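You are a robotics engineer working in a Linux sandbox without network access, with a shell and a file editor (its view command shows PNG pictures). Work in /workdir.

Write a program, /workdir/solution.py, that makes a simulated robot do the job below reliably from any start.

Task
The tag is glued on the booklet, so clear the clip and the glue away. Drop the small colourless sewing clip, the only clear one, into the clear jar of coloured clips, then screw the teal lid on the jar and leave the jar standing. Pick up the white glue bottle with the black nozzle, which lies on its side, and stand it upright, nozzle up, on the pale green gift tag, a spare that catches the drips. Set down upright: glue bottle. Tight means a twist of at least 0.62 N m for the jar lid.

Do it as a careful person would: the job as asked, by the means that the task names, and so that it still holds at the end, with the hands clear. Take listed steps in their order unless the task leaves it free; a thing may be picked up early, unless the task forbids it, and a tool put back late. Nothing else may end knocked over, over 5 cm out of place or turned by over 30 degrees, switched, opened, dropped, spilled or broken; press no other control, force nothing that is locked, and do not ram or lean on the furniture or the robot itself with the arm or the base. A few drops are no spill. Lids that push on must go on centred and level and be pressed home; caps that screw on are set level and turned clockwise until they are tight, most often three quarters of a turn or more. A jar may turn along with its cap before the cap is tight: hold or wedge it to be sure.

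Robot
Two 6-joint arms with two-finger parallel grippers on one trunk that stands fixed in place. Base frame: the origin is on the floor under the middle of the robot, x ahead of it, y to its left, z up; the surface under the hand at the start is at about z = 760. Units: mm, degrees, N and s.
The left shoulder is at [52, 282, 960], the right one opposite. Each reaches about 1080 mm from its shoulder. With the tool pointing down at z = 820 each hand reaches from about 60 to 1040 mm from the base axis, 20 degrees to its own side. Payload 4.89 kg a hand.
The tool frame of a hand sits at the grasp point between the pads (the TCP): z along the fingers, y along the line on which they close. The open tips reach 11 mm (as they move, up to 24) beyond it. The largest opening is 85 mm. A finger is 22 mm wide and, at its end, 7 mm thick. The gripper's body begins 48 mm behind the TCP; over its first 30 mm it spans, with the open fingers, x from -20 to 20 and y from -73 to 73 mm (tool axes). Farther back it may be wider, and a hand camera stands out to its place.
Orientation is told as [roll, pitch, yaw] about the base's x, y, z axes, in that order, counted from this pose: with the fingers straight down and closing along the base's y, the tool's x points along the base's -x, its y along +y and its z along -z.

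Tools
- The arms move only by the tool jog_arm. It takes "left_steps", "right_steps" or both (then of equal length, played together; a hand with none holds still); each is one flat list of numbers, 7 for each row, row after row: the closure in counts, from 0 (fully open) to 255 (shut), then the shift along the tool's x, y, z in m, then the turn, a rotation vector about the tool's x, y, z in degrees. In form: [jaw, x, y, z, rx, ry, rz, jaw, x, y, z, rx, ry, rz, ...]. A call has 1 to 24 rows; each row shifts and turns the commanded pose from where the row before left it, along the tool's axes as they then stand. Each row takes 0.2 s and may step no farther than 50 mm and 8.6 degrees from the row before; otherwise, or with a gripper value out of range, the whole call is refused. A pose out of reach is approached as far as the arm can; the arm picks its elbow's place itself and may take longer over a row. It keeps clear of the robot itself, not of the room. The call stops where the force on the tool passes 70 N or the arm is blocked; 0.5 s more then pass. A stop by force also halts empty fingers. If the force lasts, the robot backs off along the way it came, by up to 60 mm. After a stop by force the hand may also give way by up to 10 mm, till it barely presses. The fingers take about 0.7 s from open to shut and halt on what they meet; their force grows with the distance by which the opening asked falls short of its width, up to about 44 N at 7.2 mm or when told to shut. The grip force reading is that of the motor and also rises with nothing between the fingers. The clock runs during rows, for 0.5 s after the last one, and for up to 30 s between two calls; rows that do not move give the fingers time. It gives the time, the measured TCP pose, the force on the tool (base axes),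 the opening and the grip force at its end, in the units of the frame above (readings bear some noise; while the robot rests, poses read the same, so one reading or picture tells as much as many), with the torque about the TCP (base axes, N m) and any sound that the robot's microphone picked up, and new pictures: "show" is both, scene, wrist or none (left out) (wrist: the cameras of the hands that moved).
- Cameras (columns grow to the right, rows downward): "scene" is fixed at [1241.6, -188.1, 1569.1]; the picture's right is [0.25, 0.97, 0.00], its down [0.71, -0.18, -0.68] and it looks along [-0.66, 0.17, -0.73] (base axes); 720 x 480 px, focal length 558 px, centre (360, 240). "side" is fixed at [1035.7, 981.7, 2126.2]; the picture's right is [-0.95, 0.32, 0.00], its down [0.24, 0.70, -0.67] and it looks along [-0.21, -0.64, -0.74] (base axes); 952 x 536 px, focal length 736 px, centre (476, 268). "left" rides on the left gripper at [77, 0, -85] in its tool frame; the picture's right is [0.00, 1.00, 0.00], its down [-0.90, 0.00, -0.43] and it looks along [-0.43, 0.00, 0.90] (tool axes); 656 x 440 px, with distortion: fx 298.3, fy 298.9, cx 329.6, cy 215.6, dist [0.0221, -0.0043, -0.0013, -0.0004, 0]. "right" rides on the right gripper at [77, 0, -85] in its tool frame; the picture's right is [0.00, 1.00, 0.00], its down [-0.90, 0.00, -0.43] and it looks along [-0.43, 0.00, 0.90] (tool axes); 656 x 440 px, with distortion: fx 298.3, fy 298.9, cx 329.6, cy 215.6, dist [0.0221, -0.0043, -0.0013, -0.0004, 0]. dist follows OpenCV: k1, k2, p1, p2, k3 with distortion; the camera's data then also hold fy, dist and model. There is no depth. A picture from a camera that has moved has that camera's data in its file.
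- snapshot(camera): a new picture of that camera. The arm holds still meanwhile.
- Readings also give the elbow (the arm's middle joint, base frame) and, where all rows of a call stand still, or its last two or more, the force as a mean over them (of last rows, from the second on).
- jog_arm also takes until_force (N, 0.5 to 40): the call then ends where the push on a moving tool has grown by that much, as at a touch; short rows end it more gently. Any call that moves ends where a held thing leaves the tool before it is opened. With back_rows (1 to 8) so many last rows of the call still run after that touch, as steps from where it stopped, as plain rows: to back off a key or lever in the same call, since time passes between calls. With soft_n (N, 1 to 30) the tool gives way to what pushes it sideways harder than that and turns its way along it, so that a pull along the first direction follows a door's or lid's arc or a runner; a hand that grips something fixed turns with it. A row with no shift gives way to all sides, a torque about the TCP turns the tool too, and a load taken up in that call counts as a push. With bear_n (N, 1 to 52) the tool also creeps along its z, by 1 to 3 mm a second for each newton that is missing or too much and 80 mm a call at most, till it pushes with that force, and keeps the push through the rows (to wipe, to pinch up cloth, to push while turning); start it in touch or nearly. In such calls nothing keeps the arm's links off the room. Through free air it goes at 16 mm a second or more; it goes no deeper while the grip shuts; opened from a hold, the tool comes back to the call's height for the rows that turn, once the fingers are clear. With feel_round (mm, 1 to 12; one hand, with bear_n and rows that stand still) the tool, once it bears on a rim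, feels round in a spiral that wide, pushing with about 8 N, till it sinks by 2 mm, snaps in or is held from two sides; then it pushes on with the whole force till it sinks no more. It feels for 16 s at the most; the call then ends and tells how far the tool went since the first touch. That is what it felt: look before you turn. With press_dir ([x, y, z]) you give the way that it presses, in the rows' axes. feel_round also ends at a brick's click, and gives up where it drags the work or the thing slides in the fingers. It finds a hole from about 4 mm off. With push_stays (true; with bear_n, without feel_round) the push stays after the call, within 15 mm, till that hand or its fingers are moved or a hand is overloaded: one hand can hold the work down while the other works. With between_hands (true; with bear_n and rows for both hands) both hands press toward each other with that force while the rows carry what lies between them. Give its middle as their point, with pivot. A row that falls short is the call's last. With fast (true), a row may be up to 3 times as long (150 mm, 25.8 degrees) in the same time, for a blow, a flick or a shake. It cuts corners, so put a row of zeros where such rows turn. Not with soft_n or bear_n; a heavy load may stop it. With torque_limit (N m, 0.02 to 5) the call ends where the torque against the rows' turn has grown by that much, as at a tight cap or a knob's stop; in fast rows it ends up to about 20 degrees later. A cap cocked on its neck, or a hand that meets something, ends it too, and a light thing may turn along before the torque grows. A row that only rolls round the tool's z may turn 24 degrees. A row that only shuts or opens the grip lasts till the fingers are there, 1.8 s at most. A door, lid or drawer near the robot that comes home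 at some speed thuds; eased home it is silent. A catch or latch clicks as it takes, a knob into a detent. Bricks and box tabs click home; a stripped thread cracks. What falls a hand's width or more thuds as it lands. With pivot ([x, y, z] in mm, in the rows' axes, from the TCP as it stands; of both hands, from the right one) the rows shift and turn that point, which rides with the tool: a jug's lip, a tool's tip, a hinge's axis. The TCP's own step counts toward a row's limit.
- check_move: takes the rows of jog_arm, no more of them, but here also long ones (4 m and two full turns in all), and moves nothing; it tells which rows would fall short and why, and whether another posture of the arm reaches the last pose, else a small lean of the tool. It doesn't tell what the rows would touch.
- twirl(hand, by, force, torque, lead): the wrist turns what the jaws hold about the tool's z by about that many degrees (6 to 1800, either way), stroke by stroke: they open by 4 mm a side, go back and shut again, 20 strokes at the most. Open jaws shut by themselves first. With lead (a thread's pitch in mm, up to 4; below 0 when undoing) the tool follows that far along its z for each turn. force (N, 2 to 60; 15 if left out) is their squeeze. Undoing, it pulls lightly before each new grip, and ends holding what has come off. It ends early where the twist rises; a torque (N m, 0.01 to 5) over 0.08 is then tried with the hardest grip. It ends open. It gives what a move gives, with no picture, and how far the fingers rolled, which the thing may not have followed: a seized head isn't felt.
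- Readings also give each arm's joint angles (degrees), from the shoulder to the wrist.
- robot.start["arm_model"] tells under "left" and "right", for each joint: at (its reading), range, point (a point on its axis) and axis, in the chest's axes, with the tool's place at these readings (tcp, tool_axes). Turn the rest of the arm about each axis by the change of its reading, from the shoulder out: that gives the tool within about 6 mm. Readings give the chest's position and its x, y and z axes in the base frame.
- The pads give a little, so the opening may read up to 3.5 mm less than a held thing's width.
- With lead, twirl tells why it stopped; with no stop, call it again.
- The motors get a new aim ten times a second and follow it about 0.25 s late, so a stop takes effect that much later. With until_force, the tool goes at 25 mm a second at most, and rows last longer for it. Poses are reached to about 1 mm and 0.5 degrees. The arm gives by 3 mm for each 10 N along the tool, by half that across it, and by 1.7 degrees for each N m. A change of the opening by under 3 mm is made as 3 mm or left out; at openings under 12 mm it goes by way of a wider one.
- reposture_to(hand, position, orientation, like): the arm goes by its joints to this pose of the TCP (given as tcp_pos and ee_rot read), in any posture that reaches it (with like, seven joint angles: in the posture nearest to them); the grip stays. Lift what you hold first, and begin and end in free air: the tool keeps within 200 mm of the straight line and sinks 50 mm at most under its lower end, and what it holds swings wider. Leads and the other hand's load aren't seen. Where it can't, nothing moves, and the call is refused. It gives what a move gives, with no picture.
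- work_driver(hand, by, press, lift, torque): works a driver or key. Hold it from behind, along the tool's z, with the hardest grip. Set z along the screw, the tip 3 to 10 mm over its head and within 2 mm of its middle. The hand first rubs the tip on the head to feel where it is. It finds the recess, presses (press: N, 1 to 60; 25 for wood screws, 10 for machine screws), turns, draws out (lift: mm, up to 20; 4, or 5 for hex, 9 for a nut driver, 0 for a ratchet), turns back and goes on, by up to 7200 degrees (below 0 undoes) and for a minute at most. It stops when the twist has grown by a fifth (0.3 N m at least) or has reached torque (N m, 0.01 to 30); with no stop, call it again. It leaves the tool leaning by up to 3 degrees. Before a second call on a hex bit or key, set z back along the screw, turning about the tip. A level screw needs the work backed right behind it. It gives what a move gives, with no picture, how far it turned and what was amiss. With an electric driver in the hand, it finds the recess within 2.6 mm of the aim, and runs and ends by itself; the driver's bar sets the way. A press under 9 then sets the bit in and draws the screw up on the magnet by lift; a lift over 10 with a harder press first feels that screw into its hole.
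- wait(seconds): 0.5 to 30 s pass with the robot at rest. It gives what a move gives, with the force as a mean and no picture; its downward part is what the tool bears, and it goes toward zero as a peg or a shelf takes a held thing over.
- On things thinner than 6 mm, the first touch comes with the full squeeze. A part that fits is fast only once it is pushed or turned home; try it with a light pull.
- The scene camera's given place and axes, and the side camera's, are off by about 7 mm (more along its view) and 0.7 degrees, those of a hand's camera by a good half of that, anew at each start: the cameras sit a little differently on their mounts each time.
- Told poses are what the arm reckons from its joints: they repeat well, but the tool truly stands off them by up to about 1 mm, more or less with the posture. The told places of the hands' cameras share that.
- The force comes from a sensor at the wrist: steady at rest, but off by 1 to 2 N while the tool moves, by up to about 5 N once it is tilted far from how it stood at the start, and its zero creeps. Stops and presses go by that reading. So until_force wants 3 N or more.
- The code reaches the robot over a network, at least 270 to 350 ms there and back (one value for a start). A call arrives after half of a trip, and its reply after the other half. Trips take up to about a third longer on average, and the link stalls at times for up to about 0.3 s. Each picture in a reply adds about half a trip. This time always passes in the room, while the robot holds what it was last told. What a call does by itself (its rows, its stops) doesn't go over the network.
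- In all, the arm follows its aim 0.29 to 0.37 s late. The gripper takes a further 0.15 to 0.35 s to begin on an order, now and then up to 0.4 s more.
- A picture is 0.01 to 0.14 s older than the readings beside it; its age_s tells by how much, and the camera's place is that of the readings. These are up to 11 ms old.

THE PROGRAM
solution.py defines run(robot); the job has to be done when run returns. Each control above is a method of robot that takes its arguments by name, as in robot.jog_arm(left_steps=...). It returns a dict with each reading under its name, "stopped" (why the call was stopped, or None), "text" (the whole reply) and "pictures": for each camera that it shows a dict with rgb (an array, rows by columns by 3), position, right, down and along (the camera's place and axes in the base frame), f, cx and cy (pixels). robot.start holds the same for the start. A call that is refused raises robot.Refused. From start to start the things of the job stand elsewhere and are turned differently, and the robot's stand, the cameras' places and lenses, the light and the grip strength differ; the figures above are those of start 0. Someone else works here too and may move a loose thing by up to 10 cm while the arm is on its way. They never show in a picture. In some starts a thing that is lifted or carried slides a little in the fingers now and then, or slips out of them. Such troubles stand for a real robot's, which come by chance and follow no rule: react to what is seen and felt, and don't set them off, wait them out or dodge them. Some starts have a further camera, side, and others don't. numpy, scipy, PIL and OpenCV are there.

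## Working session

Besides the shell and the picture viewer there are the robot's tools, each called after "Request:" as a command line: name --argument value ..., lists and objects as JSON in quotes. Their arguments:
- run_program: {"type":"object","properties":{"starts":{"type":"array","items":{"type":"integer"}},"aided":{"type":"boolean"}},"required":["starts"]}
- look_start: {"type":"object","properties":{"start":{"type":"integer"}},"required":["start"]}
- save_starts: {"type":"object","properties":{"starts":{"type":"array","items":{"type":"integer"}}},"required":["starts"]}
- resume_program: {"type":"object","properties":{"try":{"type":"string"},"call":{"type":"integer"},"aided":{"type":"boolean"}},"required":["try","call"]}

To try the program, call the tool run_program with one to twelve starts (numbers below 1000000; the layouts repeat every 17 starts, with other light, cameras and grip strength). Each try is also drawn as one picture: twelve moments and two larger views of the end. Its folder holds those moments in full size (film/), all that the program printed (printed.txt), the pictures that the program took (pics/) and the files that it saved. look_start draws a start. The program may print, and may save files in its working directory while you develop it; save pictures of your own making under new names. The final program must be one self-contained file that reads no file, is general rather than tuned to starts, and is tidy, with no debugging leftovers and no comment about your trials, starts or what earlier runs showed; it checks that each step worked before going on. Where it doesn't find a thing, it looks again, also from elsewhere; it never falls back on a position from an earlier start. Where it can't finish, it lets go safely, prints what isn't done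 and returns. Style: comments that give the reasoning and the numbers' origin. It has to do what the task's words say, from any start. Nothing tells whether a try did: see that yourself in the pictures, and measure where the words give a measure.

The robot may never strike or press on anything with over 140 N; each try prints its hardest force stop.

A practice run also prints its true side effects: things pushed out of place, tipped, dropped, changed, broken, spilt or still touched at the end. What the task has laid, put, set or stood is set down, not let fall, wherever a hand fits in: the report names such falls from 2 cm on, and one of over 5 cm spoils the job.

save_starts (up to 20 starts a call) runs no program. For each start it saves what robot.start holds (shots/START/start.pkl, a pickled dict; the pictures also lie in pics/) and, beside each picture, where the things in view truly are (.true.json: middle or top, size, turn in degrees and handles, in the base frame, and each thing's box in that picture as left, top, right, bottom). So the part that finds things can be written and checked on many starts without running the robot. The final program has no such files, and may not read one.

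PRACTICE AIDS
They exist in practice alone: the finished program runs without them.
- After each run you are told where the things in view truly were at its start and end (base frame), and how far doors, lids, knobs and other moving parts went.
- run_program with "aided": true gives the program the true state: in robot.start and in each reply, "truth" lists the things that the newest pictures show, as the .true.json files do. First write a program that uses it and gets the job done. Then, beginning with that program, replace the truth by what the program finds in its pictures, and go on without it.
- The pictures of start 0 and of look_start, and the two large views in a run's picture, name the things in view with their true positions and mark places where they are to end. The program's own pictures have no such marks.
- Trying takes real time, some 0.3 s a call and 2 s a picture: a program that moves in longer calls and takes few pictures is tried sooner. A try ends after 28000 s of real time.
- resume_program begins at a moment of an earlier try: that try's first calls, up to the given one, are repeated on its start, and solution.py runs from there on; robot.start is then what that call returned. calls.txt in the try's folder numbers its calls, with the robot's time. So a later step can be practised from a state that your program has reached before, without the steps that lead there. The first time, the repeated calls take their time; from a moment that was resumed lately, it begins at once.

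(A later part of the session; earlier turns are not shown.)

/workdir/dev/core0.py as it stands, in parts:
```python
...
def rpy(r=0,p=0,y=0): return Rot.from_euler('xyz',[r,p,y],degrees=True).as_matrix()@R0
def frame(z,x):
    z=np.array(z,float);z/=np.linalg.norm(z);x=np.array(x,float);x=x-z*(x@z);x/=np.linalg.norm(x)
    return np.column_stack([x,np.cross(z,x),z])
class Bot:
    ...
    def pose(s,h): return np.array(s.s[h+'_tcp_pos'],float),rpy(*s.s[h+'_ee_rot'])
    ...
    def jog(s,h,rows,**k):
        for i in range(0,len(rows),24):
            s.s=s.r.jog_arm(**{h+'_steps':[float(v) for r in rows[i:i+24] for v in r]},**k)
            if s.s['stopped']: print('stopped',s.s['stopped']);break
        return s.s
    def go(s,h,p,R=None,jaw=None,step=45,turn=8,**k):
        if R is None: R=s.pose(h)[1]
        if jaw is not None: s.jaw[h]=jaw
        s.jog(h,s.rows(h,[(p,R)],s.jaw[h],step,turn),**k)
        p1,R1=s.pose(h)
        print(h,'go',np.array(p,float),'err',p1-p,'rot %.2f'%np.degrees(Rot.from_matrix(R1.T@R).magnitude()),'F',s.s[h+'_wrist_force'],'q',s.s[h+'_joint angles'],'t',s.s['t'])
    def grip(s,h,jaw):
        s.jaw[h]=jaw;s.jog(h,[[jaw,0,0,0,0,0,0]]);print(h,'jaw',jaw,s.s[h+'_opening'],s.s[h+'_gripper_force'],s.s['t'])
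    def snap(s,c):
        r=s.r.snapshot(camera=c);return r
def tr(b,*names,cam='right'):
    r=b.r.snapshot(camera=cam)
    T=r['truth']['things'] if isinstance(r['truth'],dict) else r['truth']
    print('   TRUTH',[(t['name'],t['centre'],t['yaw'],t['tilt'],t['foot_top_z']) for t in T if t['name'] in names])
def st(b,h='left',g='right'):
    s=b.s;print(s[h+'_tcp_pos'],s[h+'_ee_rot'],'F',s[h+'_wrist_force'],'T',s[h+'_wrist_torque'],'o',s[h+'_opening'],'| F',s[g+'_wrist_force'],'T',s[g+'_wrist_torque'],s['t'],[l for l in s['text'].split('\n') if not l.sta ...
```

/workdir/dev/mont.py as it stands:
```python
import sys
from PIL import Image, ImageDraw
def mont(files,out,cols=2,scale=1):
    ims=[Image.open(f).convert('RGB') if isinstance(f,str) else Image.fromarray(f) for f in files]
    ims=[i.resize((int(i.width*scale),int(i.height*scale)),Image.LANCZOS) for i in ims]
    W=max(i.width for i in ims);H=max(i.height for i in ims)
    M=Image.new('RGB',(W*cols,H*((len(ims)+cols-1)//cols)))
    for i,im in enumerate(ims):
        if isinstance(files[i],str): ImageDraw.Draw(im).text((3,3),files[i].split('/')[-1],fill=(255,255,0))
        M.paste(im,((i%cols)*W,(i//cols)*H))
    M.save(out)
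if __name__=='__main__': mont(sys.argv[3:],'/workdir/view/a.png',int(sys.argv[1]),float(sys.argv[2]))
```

```bash
cd /workdir/runs/005_start0; cut -c1-250 printed.txt | grep -v "^left go\|^stopped\|^left jaw" | sed 's/stopped in row/sr/; s/the commanded pose.*//' | head -60
```

```text
[749.5, 30.5, 833.4] [-0.1, -0.2, -45.0] F [-0.3, 0.0, -0.3] T [-0.03, 0.0, 0.01] o 50.1 | F [0.8, 0.7, 0.1] T [-0.07, 0.04, 0.1] 60.5 []
[749.7, 30.4, 833.2] [-0.1, -0.2, -59.7] F [-0.9, -0.1, 3.8] T [0.04, 0.02, 0.07] o 50.1 | F [2.0, 1.1, -0.2] T [0.07, 0.12, 0.02] 62.5 []
[749.8, 30.4, 833.1] [-0.1, -0.2, -75.1] F [-1.0, -0.3, 3.2] T [0.01, 0.04, 0.05] o 50.1 | F [0.4, 0.7, 0.1] T [-0.1, -0.04, 0.04] 65.0 []
[749.9, 30.5, 833.0] [-0.1, -0.2, -86.7] F [0.3, 0.9, -0.1] T [-0.09, 0.01, -0.14] o 50.1 | F [1.8, -0.8, 0.2] T [-0.02, 0.1, 0.43] 67.0 ['sr 5 (left hand): the torque grew by the amount asked; 
[749.8, 30.4, 833.0] [-0.1, -0.1, -86.1] F [0.1, 0.6, -0.2] T [-0.04, -0.03, -0.09] o 50.1 | F [1.5, -0.6, -0.2] T [0.05, 0.11, 0.34] 68.4 []
[750.0, 30.2, 832.9] [-0.1, -0.2, -89.0] F [-0.2, 0.4, 0.7] T [0.02, 0.05, -0.16] o 50.1 | F [1.7, -0.9, 0.5] T [-0.12, 0.09, 0.37] 69.9 ['sr 3 (left hand): the torque grew by the amount asked; 
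[750.0, 30.2, 832.9] [-0.1, -0.2, -88.8] F [-0.5, 0.7, -0.3] T [0.0, 0.02, -0.14] o 50.1 | F [2.2, -0.3, 0.2] T [-0.03, 0.11, 0.38] 71.3 []
[750.2, 30.1, 832.9] [-0.1, -0.2, -91.7] F [-1.1, 1.3, 0.6] T [-0.04, -0.01, -0.2] o 50.1 | F [2.7, -1.7, -0.3] T [0.04, 0.15, 0.42] 72.7 ['sr 3 (left hand): the torque grew by the amount asked; 
[750.2, 30.1, 832.9] [-0.1, -0.2, -91.4] F [-0.3, 1.0, -0.6] T [-0.02, 0.02, -0.15] o 50.1 | F [1.9, -1.4, -0.2] T [0.02, 0.11, 0.35] 74.2 []
[750.2, 29.7, 833.2] [-0.1, -0.2, -94.6] F [-0.1, 0.7, 0.3] T [0.04, 0.04, -0.19] o 50.1 | F [2.0, -1.0, -1.0] T [0.13, 0.13, 0.42] 75.6 ['sr 3 (left hand): the torque grew by the amount asked; 
[750.2, 29.7, 833.2] [-0.1, -0.2, -94.3] F [-0.3, 0.8, -0.1] T [0.02, 0.03, -0.15] o 50.1 | F [2.4, -1.0, -1.0] T [0.13, 0.12, 0.38] 77.0 []
   TRUTH [('clip jar', [750.0, 29.0, 793.0], -92.0, 0, [760.0, 826.0]), ('jar lid', [750.0, 29.0, 824.0], 131.0, 0, [817.0, 830.0])]
[750.1, 29.6, 833.5] [-0.2, -0.2, -45.1] F [0.2, -0.3, -0.2] T [0.02, 0.07, 0.0] o 51.6 | F [2.0, 1.0, -0.2] T [-0.03, 0.1, 0.25] 83.4 []
[750.2, 29.5, 833.4] [-0.2, -0.2, -60.1] F [-0.8, -0.2, 3.8] T [0.03, 0.07, 0.05] o 51.6 | F [1.9, 0.0, -0.2] T [-0.13, 0.12, 0.09] 85.4 []
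[750.3, 29.5, 833.2] [-0.2, -0.2, -75.0] F [-0.2, 0.4, 2.3] T [-0.05, 0.03, 0.05] o 51.6 | F [0.1, -0.1, -0.1] T [0.05, 0.01, 0.09] 87.4 []
[750.3, 29.4, 833.0] [-0.2, -0.2, -90.1] F [-1.1, 0.6, 5.3] T [-0.05, 0.04, 0.06] o 51.6 | F [2.7, -1.2, 0.1] T [-0.03, 0.14, 0.14] 89.5 []
[750.4, 29.4, 832.9] [-0.2, -0.2, -104.9] F [-0.1, -0.5, 4.1] T [0.09, 0.09, 0.06] o 51.6 | F [0.3, -0.3, 0.6] T [-0.21, 0.03, 0.09] 91.7 []
[750.4, 29.4, 832.7] [-0.1, -0.2, -120.0] F [0.9, -0.2, 4.2] T [0.06, 0.18, 0.05] o 51.6 | F [0.0, 0.7, 0.8] T [-0.18, 0.02, 0.08] 93.7 []
[750.4, 29.5, 832.3] [-0.1, -0.1, -135.1] F [0.2, 0.0, 3.4] T [0.01, 0.08, 0.04] o 51.6 | F [1.9, 0.2, 0.2] T [-0.06, 0.1, 0.21] 95.8 []
   TRUTH [('clip jar', [750.0, 29.0, 793.0], -92.0, 0, [760.0, 826.0]), ('jar lid', [750.0, 29.0, 823.0], 41.0, 0, [816.0, 829.0])]
[750.3, 29.5, 830.7] [0.0, -0.2, -45.4] F [-0.7, 0.1, -0.2] T [-0.01, -0.06, -0.06] o 51.6 | F [2.0, -0.3, 0.1] T [-0.02, 0.13, 0.3] 103.0 []
[750.4, 29.5, 830.8] [0.0, -0.2, -46.8] F [-0.8, 0.7, -0.2] T [0.02, -0.01, -0.31] o 51.6 | F [2.4, -1.9, 0.1] T [-0.01, 0.13, 0.52] 104.5 ['sr 3 (left hand): the torque grew by the amount asked; 
[750.3, 29.5, 830.8] [0.0, -0.1, -46.7] F [-1.1, 1.7, -0.7] T [-0.02, 0.04, -0.4] o 51.6 | F [2.7, -2.1, -0.3] T [0.09, 0.1, 0.62] 105.9 []
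[750.4, 29.2, 830.7] [0.0, -0.2, -48.8] F [-1.5, 0.6, 0.3] T [0.05, 0.02, -0.39] o 51.6 | F [2.9, -1.3, 0.5] T [-0.06, 0.09, 0.61] 107.3 ['sr 3 (left hand): the torque grew by the amount asked; 
[750.4, 29.3, 830.8] [0.0, -0.2, -48.5] F [-1.3, 1.4, -0.5] T [0.02, 0.03, -0.35] o 51.6 | F [2.8, -1.1, 0.1] T [0.01, 0.11, 0.58] 108.7 []
[750.8, 29.2, 830.8] [-0.1, -0.2, -50.3] F [-0.8, 1.1, 0.2] T [-0.01, 0.0, -0.28] o 51.6 | F [2.5, -0.8, 0.0] T [-0.02, 0.11, 0.47] 110.2 ['sr 3 (left hand): the torque grew by the amount asked; 
[750.7, 29.2, 830.7] [0.0, -0.2, -50.3] F [-1.3, 1.8, -0.3] T [-0.03, -0.02, -0.27] o 51.6 | F [2.8, -1.4, -0.3] T [0.03, 0.14, 0.5] 111.6 []
[751.1, 28.9, 830.7] [0.0, -0.2, -52.0] F [-0.8, 1.3, -0.6] T [0.01, 0.01, -0.26] o 51.6 | F [2.6, -1.1, -0.8] T [0.08, 0.12, 0.49] 113.0 ['sr 3 (left hand): the torque grew by the amount asked; 
[751.0, 28.9, 830.7] [0.0, -0.2, -51.9] F [-0.8, 2.0, -0.2] T [-0.03, 0.04, -0.33] o 51.6 | F [2.5, -1.9, -0.5] T [0.09, 0.1, 0.57] 114.4 []
[751.1, 28.8, 830.6] [-0.1, -0.2, -53.5] F [-1.0, 1.7, 0.3] T [0.01, 0.0, -0.32] o 51.6 | F [2.7, -1.8, -0.2] T [0.03, 0.17, 0.57] 115.7 ['sr 3 (left hand): the torque grew by the amount asked; 
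[751.0, 28.9, 830.7] [-0.1, -0.2, -53.5] F [-1.6, 2.4, -0.3] T [0.01, -0.05, -0.34] o 51.6 | F [3.2, -2.1, -0.5] T [0.09, 0.14, 0.59] 117.2 []
[751.1, 28.8, 830.7] [-0.1, -0.3, -55.2] F [-0.6, 1.4, 0.0] T [0.0, 0.05, -0.24] o 51.6 | F [2.5, -1.2, 0.7] T [-0.07, 0.1, 0.42] 118.6 ['sr 3 (left hand): the torque grew by the amount asked; 
[751.1, 28.9, 830.7] [-0.1, -0.2, -55.1] F [-1.5, 2.0, -0.1] T [0.02, -0.01, -0.32] o 51.6 | F [2.5, -1.7, 0.3] T [-0.03, 0.07, 0.49] 120.0 []
   TRUTH [('clip jar', [751.0, 29.0, 793.0], -98.0, 0, [760.0, 826.0]), ('jar lid', [751.0, 29.0, 823.0], 31.0, 0, [816.0, 829.0])]
[751.2, 28.9, 832.5] [0.0, -0.4, -45.1] F [-1.1, 0.7, 3.1] T [-0.03, 0.01, 0.0] o 50.1 | F [1.6, -1.0, -0.1] T [0.07, 0.11, 0.16] 125.9 []
[751.3, 29.0, 832.6] [-0.1, -0.2, -47.6] F [-1.4, 1.1, 0.4] T [0.0, -0.06, -0.32] o 50.1 | F [2.1, -1.9, 0.3] T [0.01, 0.11, 0.47] 127.4 ['sr 3 (left hand): the torque grew by the amount asked; 
[751.2, 29.1, 832.6] [0.0, -0.2, -47.1] F [-0.8, 0.9, -0.8] T [0.03, -0.07, -0.29] o 50.1 | F [1.6, -1.7, 0.5] T [-0.02, 0.09, 0.46] 128.8 []
[751.6, 28.5, 832.4] [0.0, -0.4, -56.6] F [0.0, -0.1, -0.1] T [0.04, 0.01, -0.1] o 50.1 | F [1.9, -1.1, -0.5] T [0.05, 0.09, 0.35] 131.0 ['sr 4 (left hand): the torque grew by the amount asked; 
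[751.6, 28.6, 832.4] [0.0, -0.4, -56.6] F [-0.6, 0.6, -0.5] T [0.0, -0.03, -0.09] o 50.1 | F [1.9, -1.2, -0.6] T [0.06, 0.1, 0.29] 132.3 []
[751.7, 28.4, 832.4] [0.0, -0.4, -58.3] F [-1.0, 1.0, 1.0] T [0.01, 0.0, -0.3] o 50.1 | F [2.6, -1.8, -0.4] T [0.12, 0.13, 0.52] 133.8 ['sr 3 (left hand): the torque grew by the amount asked; 
[751.5, 28.4, 832.5] [0.0, -0.4, -58.0] F [-0.9, 0.9, -0.6] T [0.05, -0.03, -0.24] o 50.1 | F [2.5, -1.4, -0.3] T [0.02, 0.12, 0.48] 135.2 []
[751.6, 28.1, 832.5] [0.0, -0.4, -59.7] F [0.0, 0.2, 0.7] T [0.09, 0.06, -0.31] o 50.1 | F [2.1, -1.1, -0.9] T [0.04, 0.1, 0.52] 136.6 ['sr 3 (left hand): the torque grew by the amount asked; 
[751.6, 28.2, 832.5] [0.0, -0.4, -59.6] F [-0.9, 1.4, -0.3] T [-0.02, -0.03, -0.29] o 50.1 | F [2.9, -1.3, -0.8] T [0.12, 0.19, 0.54] 138.0 []
[752.0, 27.8, 832.3] [0.0, -0.4, -61.6] F [-0.6, 0.6, 0.9] T [-0.02, 0.03, -0.24] o 50.1 | F [2.4, -1.1, -0.4] T [0.13, 0.08, 0.54] 139.4 ['sr 3 (left hand): the torque grew by the amount asked; 
[752.0, 27.9, 832.3] [-0.1, -0.4, -61.5] F [-1.0, 1.0, -0.5] T [0.05, -0.03, -0.29] o 50.1 | F [2.7, -1.3, -0.3] T [0.04, 0.14, 0.54] 140.8 []
[752.2, 27.7, 832.3] [-0.1, -0.5, -63.0] F [-0.2, -0.1, -0.2] T [0.06, 0.02, -0.17] o 50.1 | F [2.1, -0.7, -0.3] T [0.08, 0.11, 0.36] 142.3 ['sr 3 (left hand): the torque grew by the amount asked; 
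[752.2, 27.7, 832.3] [-0.1, -0.5, -63.0] F [-0.7, 0.4, -0.3] T [0.04, -0.02, -0.2] o 50.1 | F [2.2, -0.8, -0.9] T [0.08, 0.13, 0.41] 143.7 []
   TRUTH [('clip jar', [752.0, 28.0, 793.0], -101.0, 0, [760.0, 826.0]), ('jar lid', [752.0, 28.0, 822.0], 13.0, 0, [816.0, 829.0])]
[752.2, 27.6, 832.7] [0.2, 0.0, -45.1] F [0.3, 0.4, -0.5] T [-0.03, -0.01, 0.0] o 51.9 | F [0.9, -1.1, -0.9] T [0.08, 0.09, 0.16] 149.4 []
[752.1, 27.7, 832.6] [0.3, 0.0, -46.8] F [-1.6, 2.0, 0.9] T [-0.08, -0.04, -0.44] o 51.9 | F [2.5, -1.9, -0.4] T [0.15, 0.19, 0.65] 150.7 ['sr 3 (left hand): the torque grew by the amount asked; 
[752.1, 27.6, 832.6] [0.2, 0.0, -46.5] F [-1.1, 1.9, -0.3] T [0.02, 0.03, -0.41] o 51.9 | F [2.8, -2.2, -0.7] T [0.11, 0.13, 0.62] 152.1 []
[752.8, 27.1, 832.7] [0.3, -0.1, -49.1] F [-1.9, 2.4, 1.8] T [0.03, -0.02, -0.37] o 51.6 | F [3.8, -2.5, -0.1] T [-0.02, 0.19, 0.63] 153.6 ['the right forearm leant on something, up to 30 N', 'sr 3 (left hand): the torque grew by the amou
[752.5, 27.2, 832.6] [0.3, 0.0, -49.0] F [-4.0, 3.3, 6.1] T [-0.06, 0.13, -0.47] o 51.6 | F [3.8, -3.0, -0.1] T [0.32, 0.12, 0.82] 155.0 []
[754.0, 26.8, 834.3] [0.4, -0.3, -51.3] F [-0.7, -0.7, -1.7] T [0.28, -0.06, -0.31] o 51.6 | F [3.5, 0.4, 0.6] T [-0.25, 0.28, 0.66] 156.5 ['the right forearm leant on something, up to 52 N', 'hardest press of base, trunk or arm so far: 49 N', 'stopp
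[753.8, 26.9, 834.9] [0.5, -0.3, -51.2] F [-1.1, 2.6, 1.2] T [-0.24, 0.08, -0.33] o 51.6 | F [1.8, -3.9, -3.6] T [0.5, -0.01, 0.45] 157.9 ['hardest press of base, trunk or arm so far: 49 N']
[754.5, 26.8, 836.1] [0.6, -0.4, -53.0] F [-1.0, 0.3, -0.3] T [0.18, -0.1, -0.2] o 51.6 | F [3.7, -0.8, -0.4] T [-0.23, 0.26, 0.55] 159.3 ['the right forearm leant on something, up to 51 N', 'hardest press of base, trunk or arm so far: 49 N', 'stoppe
[754.4, 27.2, 836.5] [0.6, -0.4, -52.9] F [-1.3, -1.2, -2.1] T [0.08, -0.06, -0.27] o 51.6 | F [2.8, 1.3, 1.3] T [-0.01, 0.14, 0.57] 160.7 ['hardest press of base, trunk or arm so far: 49 N']
[755.5, 27.3, 838.0] [0.8, -0.6, -54.4] F [-0.9, 0.4, 0.9] T [0.17, -0.05, -0.1] o 51.6 | F [3.0, -1.0, -1.9] T [-0.06, 0.18, 0.35] 162.1 ['the right forearm leant on something, up to 47 N', 'hardest press of base, trunk or arm so far: 49 N', 'stoppe
[755.2, 27.1, 838.6] [0.8, -0.6, -54.4] F [-1.3, 0.0, -1.3] T [0.23, -0.09, -0.27] o 51.6 | F [4.0, -0.6, 0.6] T [-0.29, 0.3, 0.6] 163.4 ['hardest press of base, trunk or arm so far: 49 N']
[756.2, 26.9, 839.5] [1.0, -0.7, -56.2] F [-1.5, 0.6, 0.0] T [0.21, -0.11, -0.33] o 51.6 | F [3.7, -1.5, -1.2] T [-0.15, 0.26, 0.61] 164.9 ['the right forearm leant on something, up to 52 N', 'hardest press of base, trunk or arm so far: 49 N', 'stopp
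```

```bash
cd /workdir/dev; cat > e2.py <<'EOF'
def hold_R(az,t):
    a,t=np.radians([az,t]);return frame([np.cos(t)*np.cos(a),np.cos(t)*np.sin(a),-np.sin(t)],[0,0,1])
def run(robot):
    b=Bot(robot);h='left';g='right'
    J=np.array([750,30.]);L=np.array([750,160.])
    R=hold_R(110,17);z=R[:,2];p=np.array([*J,785])-8*z;zh=np.array([z[0],z[1],0])
    b.go(g,p-zh*90+[0,0,80],R)
    b.go(g,p-zh*90,R,step=25)
    b.go(g,p,R,step=15,until_force=8)
    b.grip(g,255);st(b)
    b.go(h,[*L,860],rpy(0,0,-30));tr(b,'jar lid','clip jar')
    b.go(h,[*L,784],rpy(0,0,-30),jaw=50,step=20);tr(b,'jar lid')
    b.grip(h,255);st(b);tr(b,'jar lid')
    b.go(h,[*L,800],step=20);st(b);tr(b,'jar lid')
    b.go(h,[*L,870],step=20);st(b);tr(b,'jar lid')
    b.go(h,[*J,870],rpy(0,0,-30),step=25);st(b);tr(b,'jar lid','clip jar')
    b.go(h,[*J,856],rpy(0,0,-30),step=10);st(b);tr(b,'jar lid','clip jar')
    b.go(h,[*J,830],rpy(0,0,-30),step=2,until_force=5);st(b);tr(b,'jar lid','clip jar')
    b.jog(h,[[255,0,0,0,0,0,0]]*2,bear_n=8,feel_round=4);st(b);tr(b,'jar lid','clip jar')
EOF
cat core0.py e2.py > ../solution.py
```

```text
(no output)
```

Request:
run_program --starts '[0]' --aided true

```text
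start 0: the program ran to its end; ended at 52 s after 22 calls; force stops 0; side effects: clip jar is still touched; clip jar/cap is still touched; picture: runs/006_start0/film.png
truly, at the start (base frame, mm): sewing clip middle [915.0, 132.0, 765.0], turned -6.0 degrees; clip jar middle [750.0, 30.0, 793.0], turned -90.0 degrees; glue bottle middle [951.0, 14.0, 782.0], turned 146.0 degrees; plain gift tag middle [684.0, -191.0, 760.0], turned -86.0 degrees; tag end middle [657.0, -192.0, 760.0], turned to 0.0 degrees (shut 0.0, open 80.0); jar lid middle [750.0, 160.0, 766.0], turned -90.0 degrees
truly, at the end (base frame, mm): sewing clip middle [915.0, 132.0, 765.0], turned -6.0 degrees; clip jar middle [750.0, 29.0, 793.0], turned -90.0 degrees; glue bottle middle [951.0, 14.0, 782.0], turned 146.0 degrees; plain gift tag middle [684.0, -191.0, 760.0], turned -86.0 degrees; clip jaw middle [750.0, 25.0, 789.0], turned to -0.0 degrees (shut 0.0, open 32.0); sewing clip middle [752.0, 27.0, 789.0], turned -90.0 degrees; clip jaw middle [752.0, 21.0, 779.0], turned to -0.0 degrees (shut 0.0, open 32.0); sewing clip middle [751.0, 24.0, 779.0], turned 0.0 degrees; clip jaw middle [753.0, 34.0, 779.0], turned to -0.0 degrees (shut 0.0, open 32.0); jar lid middle [750.0, 29.0, 825.0], turned -93.0 degrees; sewing clip middle [751.0, 36.0, 779.0], turned 0.0 degrees; sewing clip middle [748.0, 29.0, 769.0], turned 90.0 degrees; clip jaw middle [751.0, 31.0, 769.0], turned to -0.0 degrees (shut 0.0, open 32.0); clip jaw middle [762.0, 27.0, 769.0], turned to -0.0 degrees (shut 0.0, open 32.0); sewing clip middle [739.0, 29.0, 769.0], turned -90.0 degrees; sewing clip middle [765.0, 29.0, 769.0], turned -90.0 degrees
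truly, parts that move: tag end turns from 0 (shut) to 80 (open) degrees: 0 at the start, 0 to 0 on the way, 0 at the end; clip jaw turns from 0 (shut) to 32 (open) degrees: -0 at the start, -0 to -0 on the way, -0 at the end; clip jaw turns from 0 (shut) to 32 (open) degrees: -0 at the start, -0 to -0 on the way, -0 at the end; clip jaw turns from 0 (shut) to 32 (open) degrees: -0 at the start, -0 to -0 on the way, -0 at the end; clip jaw turns from 0 (shut) to 32 (open) degrees: -0 at the start, -0 to -0 on the way, -0 at the end; clip jaw turns from 0 (shut) to 32 (open) degrees: -0 at the start, -0 to -0 on the way, -0 at the end; clip jaw turns from 0 (shut) to 32 (open) degrees: -0 at the start, -0 to -0 on the way, -0 at the end; clip jaw turns from 0 (shut) to 32 (open) degrees: 2 at the start, 2 to 2 on the way, 2 at the end
ot 0.14 F [0.0, -0.4, -0.5] q [10.1, 44.9, 0.0, 79.1, 124.1, 89.9, -20.1] t 22.6
[750.1, 160.1, 799.1] [-0.1, 0.0, -30.2] F [0.0, -0.4, -0.5] T [0.06, 0.01, -0.01] o 51.9 | F [1.8, -0.3, -0.3] T [0.0, 0.12, 0.2] 22.6 []
   TRUTH [('jar lid', [750.0, 160.0, 781.0], -90.0, 0, [775.0, 788.0])]
left go [750. 160. 870.] err [ 0.   0.1 -0.2] rot 0.14 F [-0.1, -0.3, -0.5] q [10.1, 40.0, 0.0, 76.3, 116.3, 89.9, -20.1] t 25.0
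[750.0, 160.1, 869.8] [0.0, -0.1, -30.2] F [-0.1, -0.3, -0.5] T [0.04, -0.01, 0.01] o 51.9 | F [1.7, -0.1, -0.6] T [0.04, 0.13, 0.2] 25.0 []
   TRUTH [('jar lid', [750.0, 160.0, 852.0], -90.0, 0, [846.0, 858.0])]
left go [750.  30. 870.] err [-0.3 -0.6  0.1] rot 0.20 F [0.3, -0.2, -0.4] q [19.8, 47.4, 0.0, 62.8, 110.2, 90.0, -10.4] t 27.8
[749.7, 29.4, 870.1] [0.0, 0.0, -30.2] F [0.3, -0.2, -0.4] T [0.03, 0.04, -0.01] o 51.9 | F [1.3, 0.0, -0.3] T [0.05, 0.09, 0.15] 27.8 []
   TRUTH [('clip jar', [750.0, 30.0, 793.0], -90.0, 0, [760.0, 826.0]), ('jar lid', [750.0, 30.0, 852.0], -90.0, 0, [846.0, 858.0])]
left go [750.  30. 856.] err [-0.1  0.4  0.1] rot 0.32 F [-0.5, 0.1, 0.2] q [19.7, 48.2, 0.0, 63.6, 111.8, 89.9, -10.0] t 29.9
[749.9, 30.4, 856.1] [0.0, -0.1, -29.7] F [-0.5, 0.1, 0.2] T [-0.01, -0.07, 0.01] o 51.9 | F [1.6, -0.3, -0.4] T [0.05, 0.13, 0.21] 29.9 []
   TRUTH [('clip jar', [750.0, 30.0, 793.0], -90.0, 0, [760.0, 826.0]), ('jar lid', [750.0, 30.0, 838.0], -90.0, 0, [832.0, 844.0])]
stopped stopped in row 10 (left hand): the force on the tool changed by as much as was asked; the commanded pose now lies on the row's line, as far along as the tool got
left go [750.  30. 830.] err [ 0.3  0.1 13. ] rot 0.17 F [0.6, 0.1, 0.8] q [19.7, 49.0, 0.0, 64.2, 113.2, 89.9, -10.4] t 33.4
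[750.3, 30.1, 843.0] [-0.1, -0.1, -30.1] F [0.6, 0.1, 0.8] T [-0.04, 0.03, 0.05] o 51.9 | F [1.1, 0.3, -0.2] T [-0.02, 0.09, 0.16] 33.4 ["stopped in row 10 (left hand): the force on the tool changed by as much as was asked; the commanded pose now lies on the row's line, as far along as the tool got"]
   TRUTH [('clip jar', [750.0, 30.0, 793.0], -90.0, 0, [760.0, 826.0]), ('jar lid', [750.0, 30.0, 825.0], -90.0, 0, [819.0, 831.0])]
[750.1, 28.6, 842.7] [0.0, -0.2, -33.6] F [1.0, 1.9, 7.6] T [-0.04, -0.02, 0.03] o 51.9 | F [-3.3, -4.2, 0.5] T [-0.08, -0.02, -0.04] 51.6 ['the left tool went since the first touch: [-0.2, -1.3, 0.0]']
   TRUTH [('clip jar', [750.0, 29.0, 793.0], -90.0, 0, [760.0, 826.0]), ('jar lid', [750.0, 29.0, 825.0], -93.0, 0, [819.0, 831.0])]
```

```bash
cd /workdir/dev; tail -4 ../runs/006_start0/calls.txt; cut -c1-150 ../runs/006_start0/printed.txt | head -16 | tail -9; cat > e3.py <<'EOF'
def run(robot):
    b=Bot(robot);h='left';g='right';b.jaw={'left':255,'right':255}
    J=b.pose(h)[0][:2];tot=0
    for k in range(8):
        for i in range(9):
            b.jog(h,[[255,0,0,0.0001/5,0,0,2]]*5);tot+=10
            s=b.s;print(tot,s[h+'_tcp_pos'],s[h+'_ee_rot'][2],s[h+'_wrist_force'],s[h+'_wrist_torque'][2],s[g+'_wrist_torque'][2],s[h+'_opening'])
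            if b.s[h+'_wrist_torque'][2]>0.15: break
        else:
            tr(b,'jar lid','clip jar')
            z=b.pose(h)[0][2]
            b.grip(h,70)
            b.go(h,[*J,z],rpy(0,0,-30),turn=20)
            b.grip(h,255);continue
        break
    for i in range(25):
        b.jog(h,[[255,0,0,0,0,0,1]]);st(b)
        if abs(b.s[h+'_wrist_torque'][2])>2.5: break
    tr(b,'jar lid','clip jar')
EOF
cat core0.py e3.py > ../solution.py
```

```text
19 33.4 s jog_arm
20 33.8 s snapshot
21 51.6 s jog_arm
22 52.0 s snapshot
left go [750. 160. 784.] err [0.1 0.2 0.2] rot 0.20 F [0.2, 0.2, -0.2] q [10.1, 46.2, 0.0, 79.5, 125.6, 89.9, -20.1] t 17.8
   TRUTH [('jar lid', [750.0, 160.0, 766.0], -90.0, 0, [760.0, 772.0])]
left jaw 255 51.9 43.1 20.8
[750.1, 160.3, 784.4] [0.0, -0.1, -30.2] F [0.2, -0.1, -0.6] T [0.02, 0.02, 0.0] o 51.9 | F [1.6, -0.5, -0.4] T [0.03, 0.11, 0.16] 20.8 []
   TRUTH [('jar lid', [750.0, 160.0, 766.0], -90.0, 0, [760.0, 773.0])]
left go [750. 160. 800.] err [ 0.1  0.1 -0.9] rot 0.14 F [0.0, -0.4, -0.5] q [10.1, 44.9, 0.0, 79.1, 124.1, 89.9, -20.1] t 22.6
[750.1, 160.1, 799.1] [-0.1, 0.0, -30.2] F [0.0, -0.4, -0.5] T [0.06, 0.01, -0.01] o 51.9 | F [1.8, -0.3, -0.3] T [0.0, 0.12, 0.2] 22.6 []
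   TRUTH [('jar lid', [750.0, 160.0, 781.0], -90.0, 0, [775.0, 788.0])]
left go [750. 160. 870.] err [ 0.   0.1 -0.2] rot 0.14 F [-0.1, -0.3, -0.5] q [10.1, 40.0, 0.0, 76.3, 116.3, 89.9, -20.1] t 25.0
```

Request:
resume_program --try "006_start0" --call 19 --aided true

```text
start 0: the program ran to its end; ended at 130 s after 59 calls; force stops 0; side effects: clip jar is still touched; clip jar/cap is still touched; picture: runs/007_start0/film.png
truly, at the start (base frame, mm): sewing clip middle [915.0, 132.0, 765.0], turned -6.0 degrees; clip jar middle [750.0, 30.0, 793.0], turned -90.0 degrees; glue bottle middle [951.0, 14.0, 782.0], turned 146.0 degrees; plain gift tag middle [684.0, -191.0, 760.0], turned -86.0 degrees; tag end middle [657.0, -192.0, 760.0], turned to 0.0 degrees (shut 0.0, open 80.0); jar lid middle [750.0, 160.0, 766.0], turned -90.0 degrees
truly, at the end (base frame, mm): clip jar middle [750.0, 30.0, 793.0], turned -91.0 degrees; glue bottle middle [951.0, 14.0, 782.0], turned 146.0 degrees; plain gift tag middle [684.0, -191.0, 760.0], turned -86.0 degrees; clip jaw middle [751.0, 26.0, 789.0], turned to -0.0 degrees (shut 0.0, open 32.0); sewing clip middle [753.0, 27.0, 789.0], turned -92.0 degrees; clip jaw middle [754.0, 22.0, 779.0], turned to -0.0 degrees (shut 0.0, open 32.0); sewing clip middle [752.0, 24.0, 779.0], turned -2.0 degrees; clip jaw middle [756.0, 34.0, 779.0], turned to -0.0 degrees (shut 0.0, open 32.0); jar lid middle [750.0, 30.0, 822.0], turned 5.0 degrees; sewing clip middle [754.0, 36.0, 779.0], turned 0.0 degrees; sewing clip middle [749.0, 30.0, 769.0], turned 88.0 degrees; clip jaw middle [751.0, 32.0, 769.0], turned to -0.0 degrees (shut 0.0, open 32.0); clip jaw middle [763.0, 27.0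, 769.0], turned to -0.0 degrees (shut 0.0, open 32.0); sewing clip middle [739.0, 30.0, 769.0], turned -93.0 degrees; sewing clip middle [765.0, 29.0, 769.0], turned -92.0 degrees; clip jaw middle [737.0, 28.0, 769.0], turned to -0.0 degrees (shut 0.0, open 32.0)
truly, parts that move: tag end turns from 0 (shut) to 80 (open) degrees: 0 at the start, 0 to 0 on the way, 0 at the end; clip jaw turns from 0 (shut) to 32 (open) degrees: -0 at the start, -0 to -0 on the way, -0 at the end; clip jaw turns from 0 (shut) to 32 (open) degrees: -0 at the start, -0 to -0 on the way, -0 at the end; clip jaw turns from 0 (shut) to 32 (open) degrees: -0 at the start, -0 to -0 on the way, -0 at the end; clip jaw turns from 0 (shut) to 32 (open) degrees: -0 at the start, -0 to -0 on the way, -0 at the end; clip jaw turns from 0 (shut) to 32 (open) degrees: -0 at the start, -0 to -0 on the way, -0 at the end; clip jaw turns from 0 (shut) to 32 (open) degrees: -0 at the start, -0 to -0 on the way, -0 at the end; clip jaw turns from 0 (shut) to 32 (open) degrees: 2 at the start, 2 to 2 on the way, 2 at the end
-0.05, -0.17, 0.75] o 51.9 | F [-0.5, 0.7, 1.5] T [-0.09, 0.16, -0.57] 109.2 []
[750.0, 29.8, 840.7] [0.1, 0.1, -108.9] F [2.8, -1.4, -0.1] T [-0.01, -0.11, 0.78] o 51.9 | F [-1.2, 1.2, 1.1] T [-0.14, 0.06, -0.58] 110.5 []
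[750.6, 29.6, 841.2] [0.0, 0.1, -109.5] F [2.1, -1.3, -0.2] T [-0.03, -0.19, 0.82] o 51.9 | F [-0.9, 1.5, 1.7] T [-0.12, 0.12, -0.63] 111.7 []
[750.6, 29.5, 841.0] [0.1, 0.1, -110.5] F [1.1, -1.1, -0.5] T [-0.01, -0.06, 0.87] o 51.9 | F [0.3, 1.2, 0.6] T [-0.16, 0.08, -0.68] 113.0 []
[750.3, 29.6, 840.9] [-0.1, 0.0, -111.5] F [2.7, -0.8, -0.1] T [-0.08, -0.12, 0.9] o 51.9 | F [-0.9, 1.3, 0.6] T [-0.12, 0.14, -0.71] 114.2 []
[750.6, 29.5, 841.0] [0.1, 0.0, -112.4] F [1.4, -0.7, -0.4] T [-0.07, -0.08, 0.94] o 51.9 | F [0.2, 1.1, 0.4] T [-0.14, 0.08, -0.74] 115.4 []
[750.2, 30.0, 841.0] [0.1, 0.0, -113.5] F [2.3, -1.4, -0.7] T [-0.01, -0.16, 0.99] o 51.9 | F [-1.6, 1.4, 0.2] T [-0.15, 0.0, -0.82] 116.7 []
[750.7, 29.5, 840.9] [-0.1, 0.0, -114.3] F [1.9, -1.2, -0.3] T [-0.06, -0.15, 1.02] o 51.9 | F [-0.3, 2.0, 0.1] T [-0.13, 0.16, -0.79] 118.0 []
[750.2, 29.7, 840.9] [0.1, 0.0, -115.5] F [2.8, -1.7, 0.0] T [-0.02, -0.12, 1.09] o 51.9 | F [-1.4, 1.7, 0.6] T [-0.18, 0.03, -0.83] 119.2 []
[750.7, 29.5, 841.1] [-0.1, -0.1, -116.1] F [1.9, -1.7, -0.6] T [-0.02, -0.16, 1.11] o 51.9 | F [-0.7, 1.3, 0.7] T [-0.16, 0.12, -0.93] 120.5 []
[750.8, 29.5, 841.2] [-0.1, 0.3, -117.3] F [2.0, -1.3, -0.8] T [-0.05, -0.17, 1.11] o 51.9 | F [-0.9, 1.6, 0.1] T [-0.08, 0.13, -0.94] 122.0 []
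[750.4, 30.0, 841.0] [0.1, 0.3, -118.3] F [3.5, -0.5, -0.4] T [-0.06, -0.11, 1.08] o 51.9 | F [-2.1, 0.7, 0.3] T [-0.1, 0.01, -0.89] 123.2 []
[751.2, 30.4, 841.2] [-0.2, 0.3, -119.6] F [2.6, -0.2, -0.1] T [-0.05, -0.14, 1.05] o 51.6 | F [-1.0, -0.2, -0.2] T [0.02, 0.11, -0.84] 124.4 []
[750.9, 30.9, 841.1] [0.0, 0.3, -120.3] F [3.7, -0.2, -0.5] T [-0.07, -0.1, 0.99] o 51.6 | F [-2.0, 0.3, -0.3] T [0.0, 0.02, -0.77] 125.6 []
[750.7, 30.4, 841.1] [-0.2, 0.3, -121.7] F [4.1, -0.5, -0.2] T [0.0, -0.12, 0.91] o 51.6 | F [-2.2, 0.3, -0.4] T [0.04, 0.06, -0.66] 126.9 []
[751.1, 30.5, 841.1] [-0.1, 0.3, -122.8] F [1.9, -0.6, 0.0] T [0.02, -0.08, 0.85] o 51.6 | F [-0.7, 0.4, -0.4] T [-0.02, 0.03, -0.64] 128.1 []
[750.5, 29.9, 841.2] [-0.1, 0.4, -123.9] F [3.0, 0.5, -0.6] T [-0.04, -0.07, 0.78] o 51.3 | F [-1.6, -0.1, -0.1] T [-0.02, -0.02, -0.54] 129.3 []
   TRUTH [('clip jar', [750.0, 30.0, 793.0], -91.0, 0, [760.0, 826.0]), ('jar lid', [750.0, 30.0, 822.0], 5.0, 0, [816.0, 829.0])]
```

```bash
cd /workdir/runs/007_start0; cut -c1-150 printed.txt | grep -v "^left go\|^stopped\|^left jaw" | head -40
```

```text
10 [750.3, 30.2, 842.9] -40.1 [0.0, -0.1, -0.3] 0.06 0.11 51.9
20 [750.3, 30.2, 842.7] -50.2 [-0.1, 0.0, -0.2] 0.07 0.1 51.9
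30 [750.3, 30.2, 842.6] -60.1 [0.0, 0.0, -0.3] 0.08 0.12 51.9
40 [750.3, 30.1, 842.5] -69.9 [0.2, -0.1, -0.1] 0.06 0.15 51.9
50 [750.3, 30.1, 842.4] -80.0 [0.2, -0.6, -0.3] 0.08 0.09 51.9
60 [750.1, 30.2, 842.3] -89.9 [0.0, 0.2, 0.0] 0.07 0.14 51.9
70 [750.1, 30.2, 842.5] -100.1 [0.6, -0.1, -2.1] 0.05 0.13 51.9
80 [750.1, 30.2, 842.2] -110.1 [-0.4, 0.1, -1.4] 0.06 0.14 51.9
90 [750.1, 30.2, 842.4] -119.9 [0.3, -0.4, -2.8] 0.06 0.12 51.9
   TRUTH [('clip jar', [750.0, 30.0, 793.0], -90.0, 0, [760.0, 827.0]), ('jar lid', [750.0, 30.0, 825.0], -180.0, 0, [818.0, 831.0])]
100 [750.1, 30.3, 842.6] -40.1 [0.0, -0.1, -0.3] 0.06 0.16 51.9
110 [750.1, 30.3, 842.4] -50.0 [-0.1, -0.3, -0.1] 0.06 0.13 51.9
120 [750.1, 30.3, 842.3] -60.0 [0.0, -0.4, -0.3] 0.05 0.13 51.9
130 [750.1, 30.3, 842.2] -70.1 [0.1, 0.1, -0.4] 0.06 0.17 51.9
140 [750.1, 30.3, 842.1] -80.0 [0.0, 0.1, -0.4] 0.06 0.1 51.9
150 [750.0, 30.3, 842.0] -90.0 [0.0, 0.0, -0.1] 0.06 0.15 51.9
160 [750.0, 30.3, 841.9] -100.1 [0.2, -0.1, -0.4] 0.06 0.14 51.9
170 [750.0, 30.3, 842.1] -109.9 [0.1, 0.0, -0.5] 0.06 0.11 51.9
180 [750.1, 30.3, 841.6] -119.9 [-0.3, -0.1, -0.8] 0.06 0.15 51.9
   TRUTH [('clip jar', [750.0, 30.0, 793.0], -90.0, 0, [760.0, 826.0]), ('jar lid', [750.0, 30.0, 823.0], 91.0, 0, [817.0, 829.0])]
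190 [750.5, 30.0, 841.6] -40.0 [0.4, 0.0, -0.5] 0.05 0.19 51.9
200 [750.4, 30.0, 841.5] -50.1 [0.1, 0.3, -0.4] 0.06 0.17 51.9
210 [750.4, 30.0, 841.4] -60.0 [-0.2, 0.0, -0.2] 0.05 0.17 51.9
220 [750.3, 29.9, 841.2] -70.1 [-0.1, -0.1, 0.1] 0.06 0.14 51.9
230 [750.2, 29.9, 841.1] -80.0 [0.3, 0.1, -0.2] 0.05 0.02 51.9
240 [750.2, 29.7, 841.0] -90.1 [0.0, 0.1, -0.5] 0.05 0.06 51.9
250 [750.0, 29.7, 840.9] -99.4 [1.5, -0.8, -0.3] 0.39 -0.14 51.9
[750.4, 29.5, 840.9] [0.1, 0.1, -100.5] F [0.6, -0.3, -0.5] T [-0.04, -0.11, 0.43] o 51.9 | F [1.0, 0.7, -0.5] T [0.0, 0.16, -0.16] 99.3 []
[750.1, 29.7, 840.9] [0.1, 0.1, -101.5] F [2.1, -0.6, -0.7] T [0.0, -0.08, 0.48] o 51.9 | F [0.0, 0.8, -0.1] T [-0.01, 0.17, -0.18] 100.6 []
[750.6, 29.5, 841.0] [-0.1, 0.1, -102.1] F [1.0, -0.8, -0.3] T [-0.01, -0.18, 0.49] o 51.9 | F [0.8, 1.3, -0.2] T [-0.05, 0.24, -0.21] 101.8 []
[750.6, 29.5, 841.0] [0.1, 0.1, -103.3] F [0.3, -0.3, -0.4] T [-0.04, -0.11, 0.57] o 51.9 | F [1.5, 1.4, -0.4] T [-0.06, 0.2, -0.24] 103.0 []
[750.3, 29.7, 840.9] [-0.1, 0.1, -104.4] F [2.2, -0.6, -0.5] T [-0.06, -0.21, 0.58] o 51.9 | F [-0.2, 1.7, -0.3] T [-0.05, 0.24, -0.29] 104.2 []
[750.8, 29.4, 841.6] [-0.1, 0.1, -105.1] F [1.7, -0.8, -0.8] T [-0.02, -0.13, 0.62] o 51.9 | F [0.3, 1.7, 1.2] T [-0.12, 0.22, -0.37] 105.5 []
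[750.1, 29.8, 840.8] [0.1, 0.1, -106.0] F [2.3, -1.2, -0.2] T [0.0, -0.13, 0.65] o 51.9 | F [-0.8, 2.4, 1.1] T [-0.17, 0.1, -0.39] 106.7 []
[750.3, 29.7, 840.8] [0.1, 0.1, -107.0] F [2.2, -1.1, -0.9] T [-0.03, -0.19, 0.71] o 51.9 | F [-1.0, 1.2, 0.6] T [-0.16, 0.06, -0.5] 108.0 []
[750.6, 29.6, 841.2] [-0.1, 0.1, -107.8] F [1.9, -0.9, -0.3] T [-0.05, -0.17, 0.75] o 51.9 | F [-0.5, 0.7, 1.5] T [-0.09, 0.16, -0.57] 109.2 []
[750.0, 29.8, 840.7] [0.1, 0.1, -108.9] F [2.8, -1.4, -0.1] T [-0.01, -0.11, 0.78] o 51.9 | F [-1.2, 1.2, 1.1] T [-0.14, 0.06, -0.58] 110.5 []
[750.6, 29.6, 841.2] [0.0, 0.1, -109.5] F [2.1, -1.3, -0.2] T [-0.03, -0.19, 0.82] o 51.9 | F [-0.9, 1.5, 1.7] T [-0.12, 0.12, -0.63] 111.7 []
[750.6, 29.5, 841.0] [0.1, 0.1, -110.5] F [1.1, -1.1, -0.5] T [-0.01, -0.06, 0.87] o 51.9 | F [0.3, 1.2, 0.6] T [-0.16, 0.08, -0.68] 113.0 []
[750.3, 29.6, 840.9] [-0.1, 0.0, -111.5] F [2.7, -0.8, -0.1] T [-0.08, -0.12, 0.9] o 51.9 | F [-0.9, 1.3, 0.6] T [-0.12, 0.14, -0.71] 114.2 []
```

```bash
cd /workdir/runs/003_start0/pics; python3 ../../../dev/mont.py 2 1 017_left.png 019_left.png 022_left.png 025_right.png
```

```text
(no output)
```

View /workdir/view/a.png

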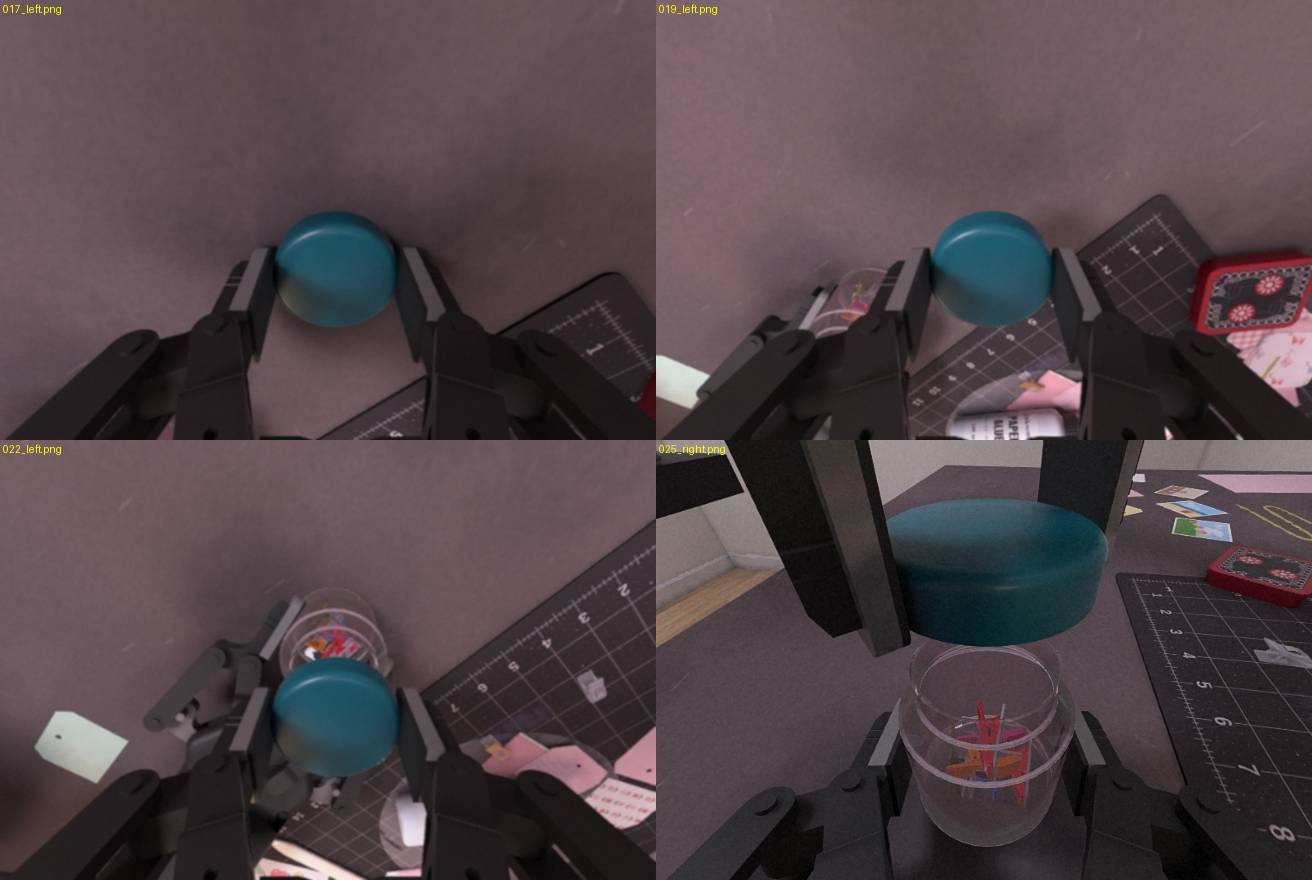

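```bash
cd /workdir/dev; cat > e4.py <<'EOF'
def truth(b,name,cam):
    r=b.r.snapshot(camera=cam)
    T=r['truth']['things'] if isinstance(r['truth'],dict) else r['truth']
    return [t for t in T if t['name']==name]
def u(az): return np.array([np.cos(np.radians(az)),np.sin(np.radians(az)),0])
UP=np.array([0,0,1.])
def run(robot):
    b=Bot(robot);h='left';g='right'
    c=np.array([915,132,762.])
    b.go(h,[880,132,860],rpy(0,-5,0),jaw=190)
    b.go(h,[900,132,812],rpy(0,-5,0))
    t=[t for t in truth(b,'sewing clip',h) if t['tilt']<45][0];print(t);c=np.array(t['centre'])
    R=rpy(0,0,t['yaw'])
    b.go(h,[c[0],c[1],812],R);b.snap(h)
    b.go(h,[c[0],c[1],780],R,step=4,until_force=4)
    b.go(h,b.pose(h)[0]+[0,0,1.0],R)
    b.grip(h,255);st(b);b.snap(h)
    b.go(h,[c[0],c[1],880],R,step=20);st(b);tr(b,'sewing clip',cam=h)
    b.go(h,[750,30,880],rpy(),step=25);st(b);b.snap(h)
    b.go(h,[750,30,845],rpy(),step=5,until_force=4);st(b);b.snap(h)
    b.grip(h,205);b.snap(h)
    b.go(h,[750,30,880],rpy(),step=25);tr(b,'sewing clip',cam=h)
    b.go(h,[810,30,880],rpy(0,10,0),jaw=0);b.snap(h)
    b.go(h,[560,300,1050],rpy())
    a=u(56);al=np.radians(-35);B=np.array([951,14,781.])-74*a
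    z=-UP*np.cos(al)-a*np.sin(al);R=frame(z,a);G=B+55*a;p=G-11*z
    b.go(g,[700,-200,950],rpy(0,0,-90))
    b.go(g,[750,-150,950],rpy(0,0,-124))
    b.go(g,p-110*z,R);b.snap(g)
    b.go(g,p-50*z,R,jaw=60);tr(b,'glue bottle');
    b.go(g,p,R,step=5,until_force=5);b.snap(g)
    b.grip(g,255);st(b,g,h);tr(b,'glue bottle')
    b.go(g,p+45*UP,R,step=10);st(b,g,h);tr(b,'glue bottle')
    a2=u(30);z2=-UP*np.cos(al)-a2*np.sin(al);R2=frame(z2,a2);G2=np.array([640,-290,779.]);p2=G2-11*z2
    b.go(g,[800,-200,p[2]+45],R,step=20);st(b,g,h)
    b.go(g,p2+45*UP,R2,step=20);st(b,g,h);tr(b,'glue bottle')
    b.go(g,p2+8*UP,R2,step=10)
    b.go(g,p2-8*UP,R2,step=2,until_force=4);st(b,g,h)
    b.grip(g,110);tr(b,'glue bottle')
    b.go(g,p2-60*z2,R2,step=20);tr(b,'glue bottle')
    b.s=robot.wait(seconds=10);tr(b,'glue bottle');b.snap('side')
EOF
cat core0.py e4.py > ../solution.py
```

```text
(no output)
```

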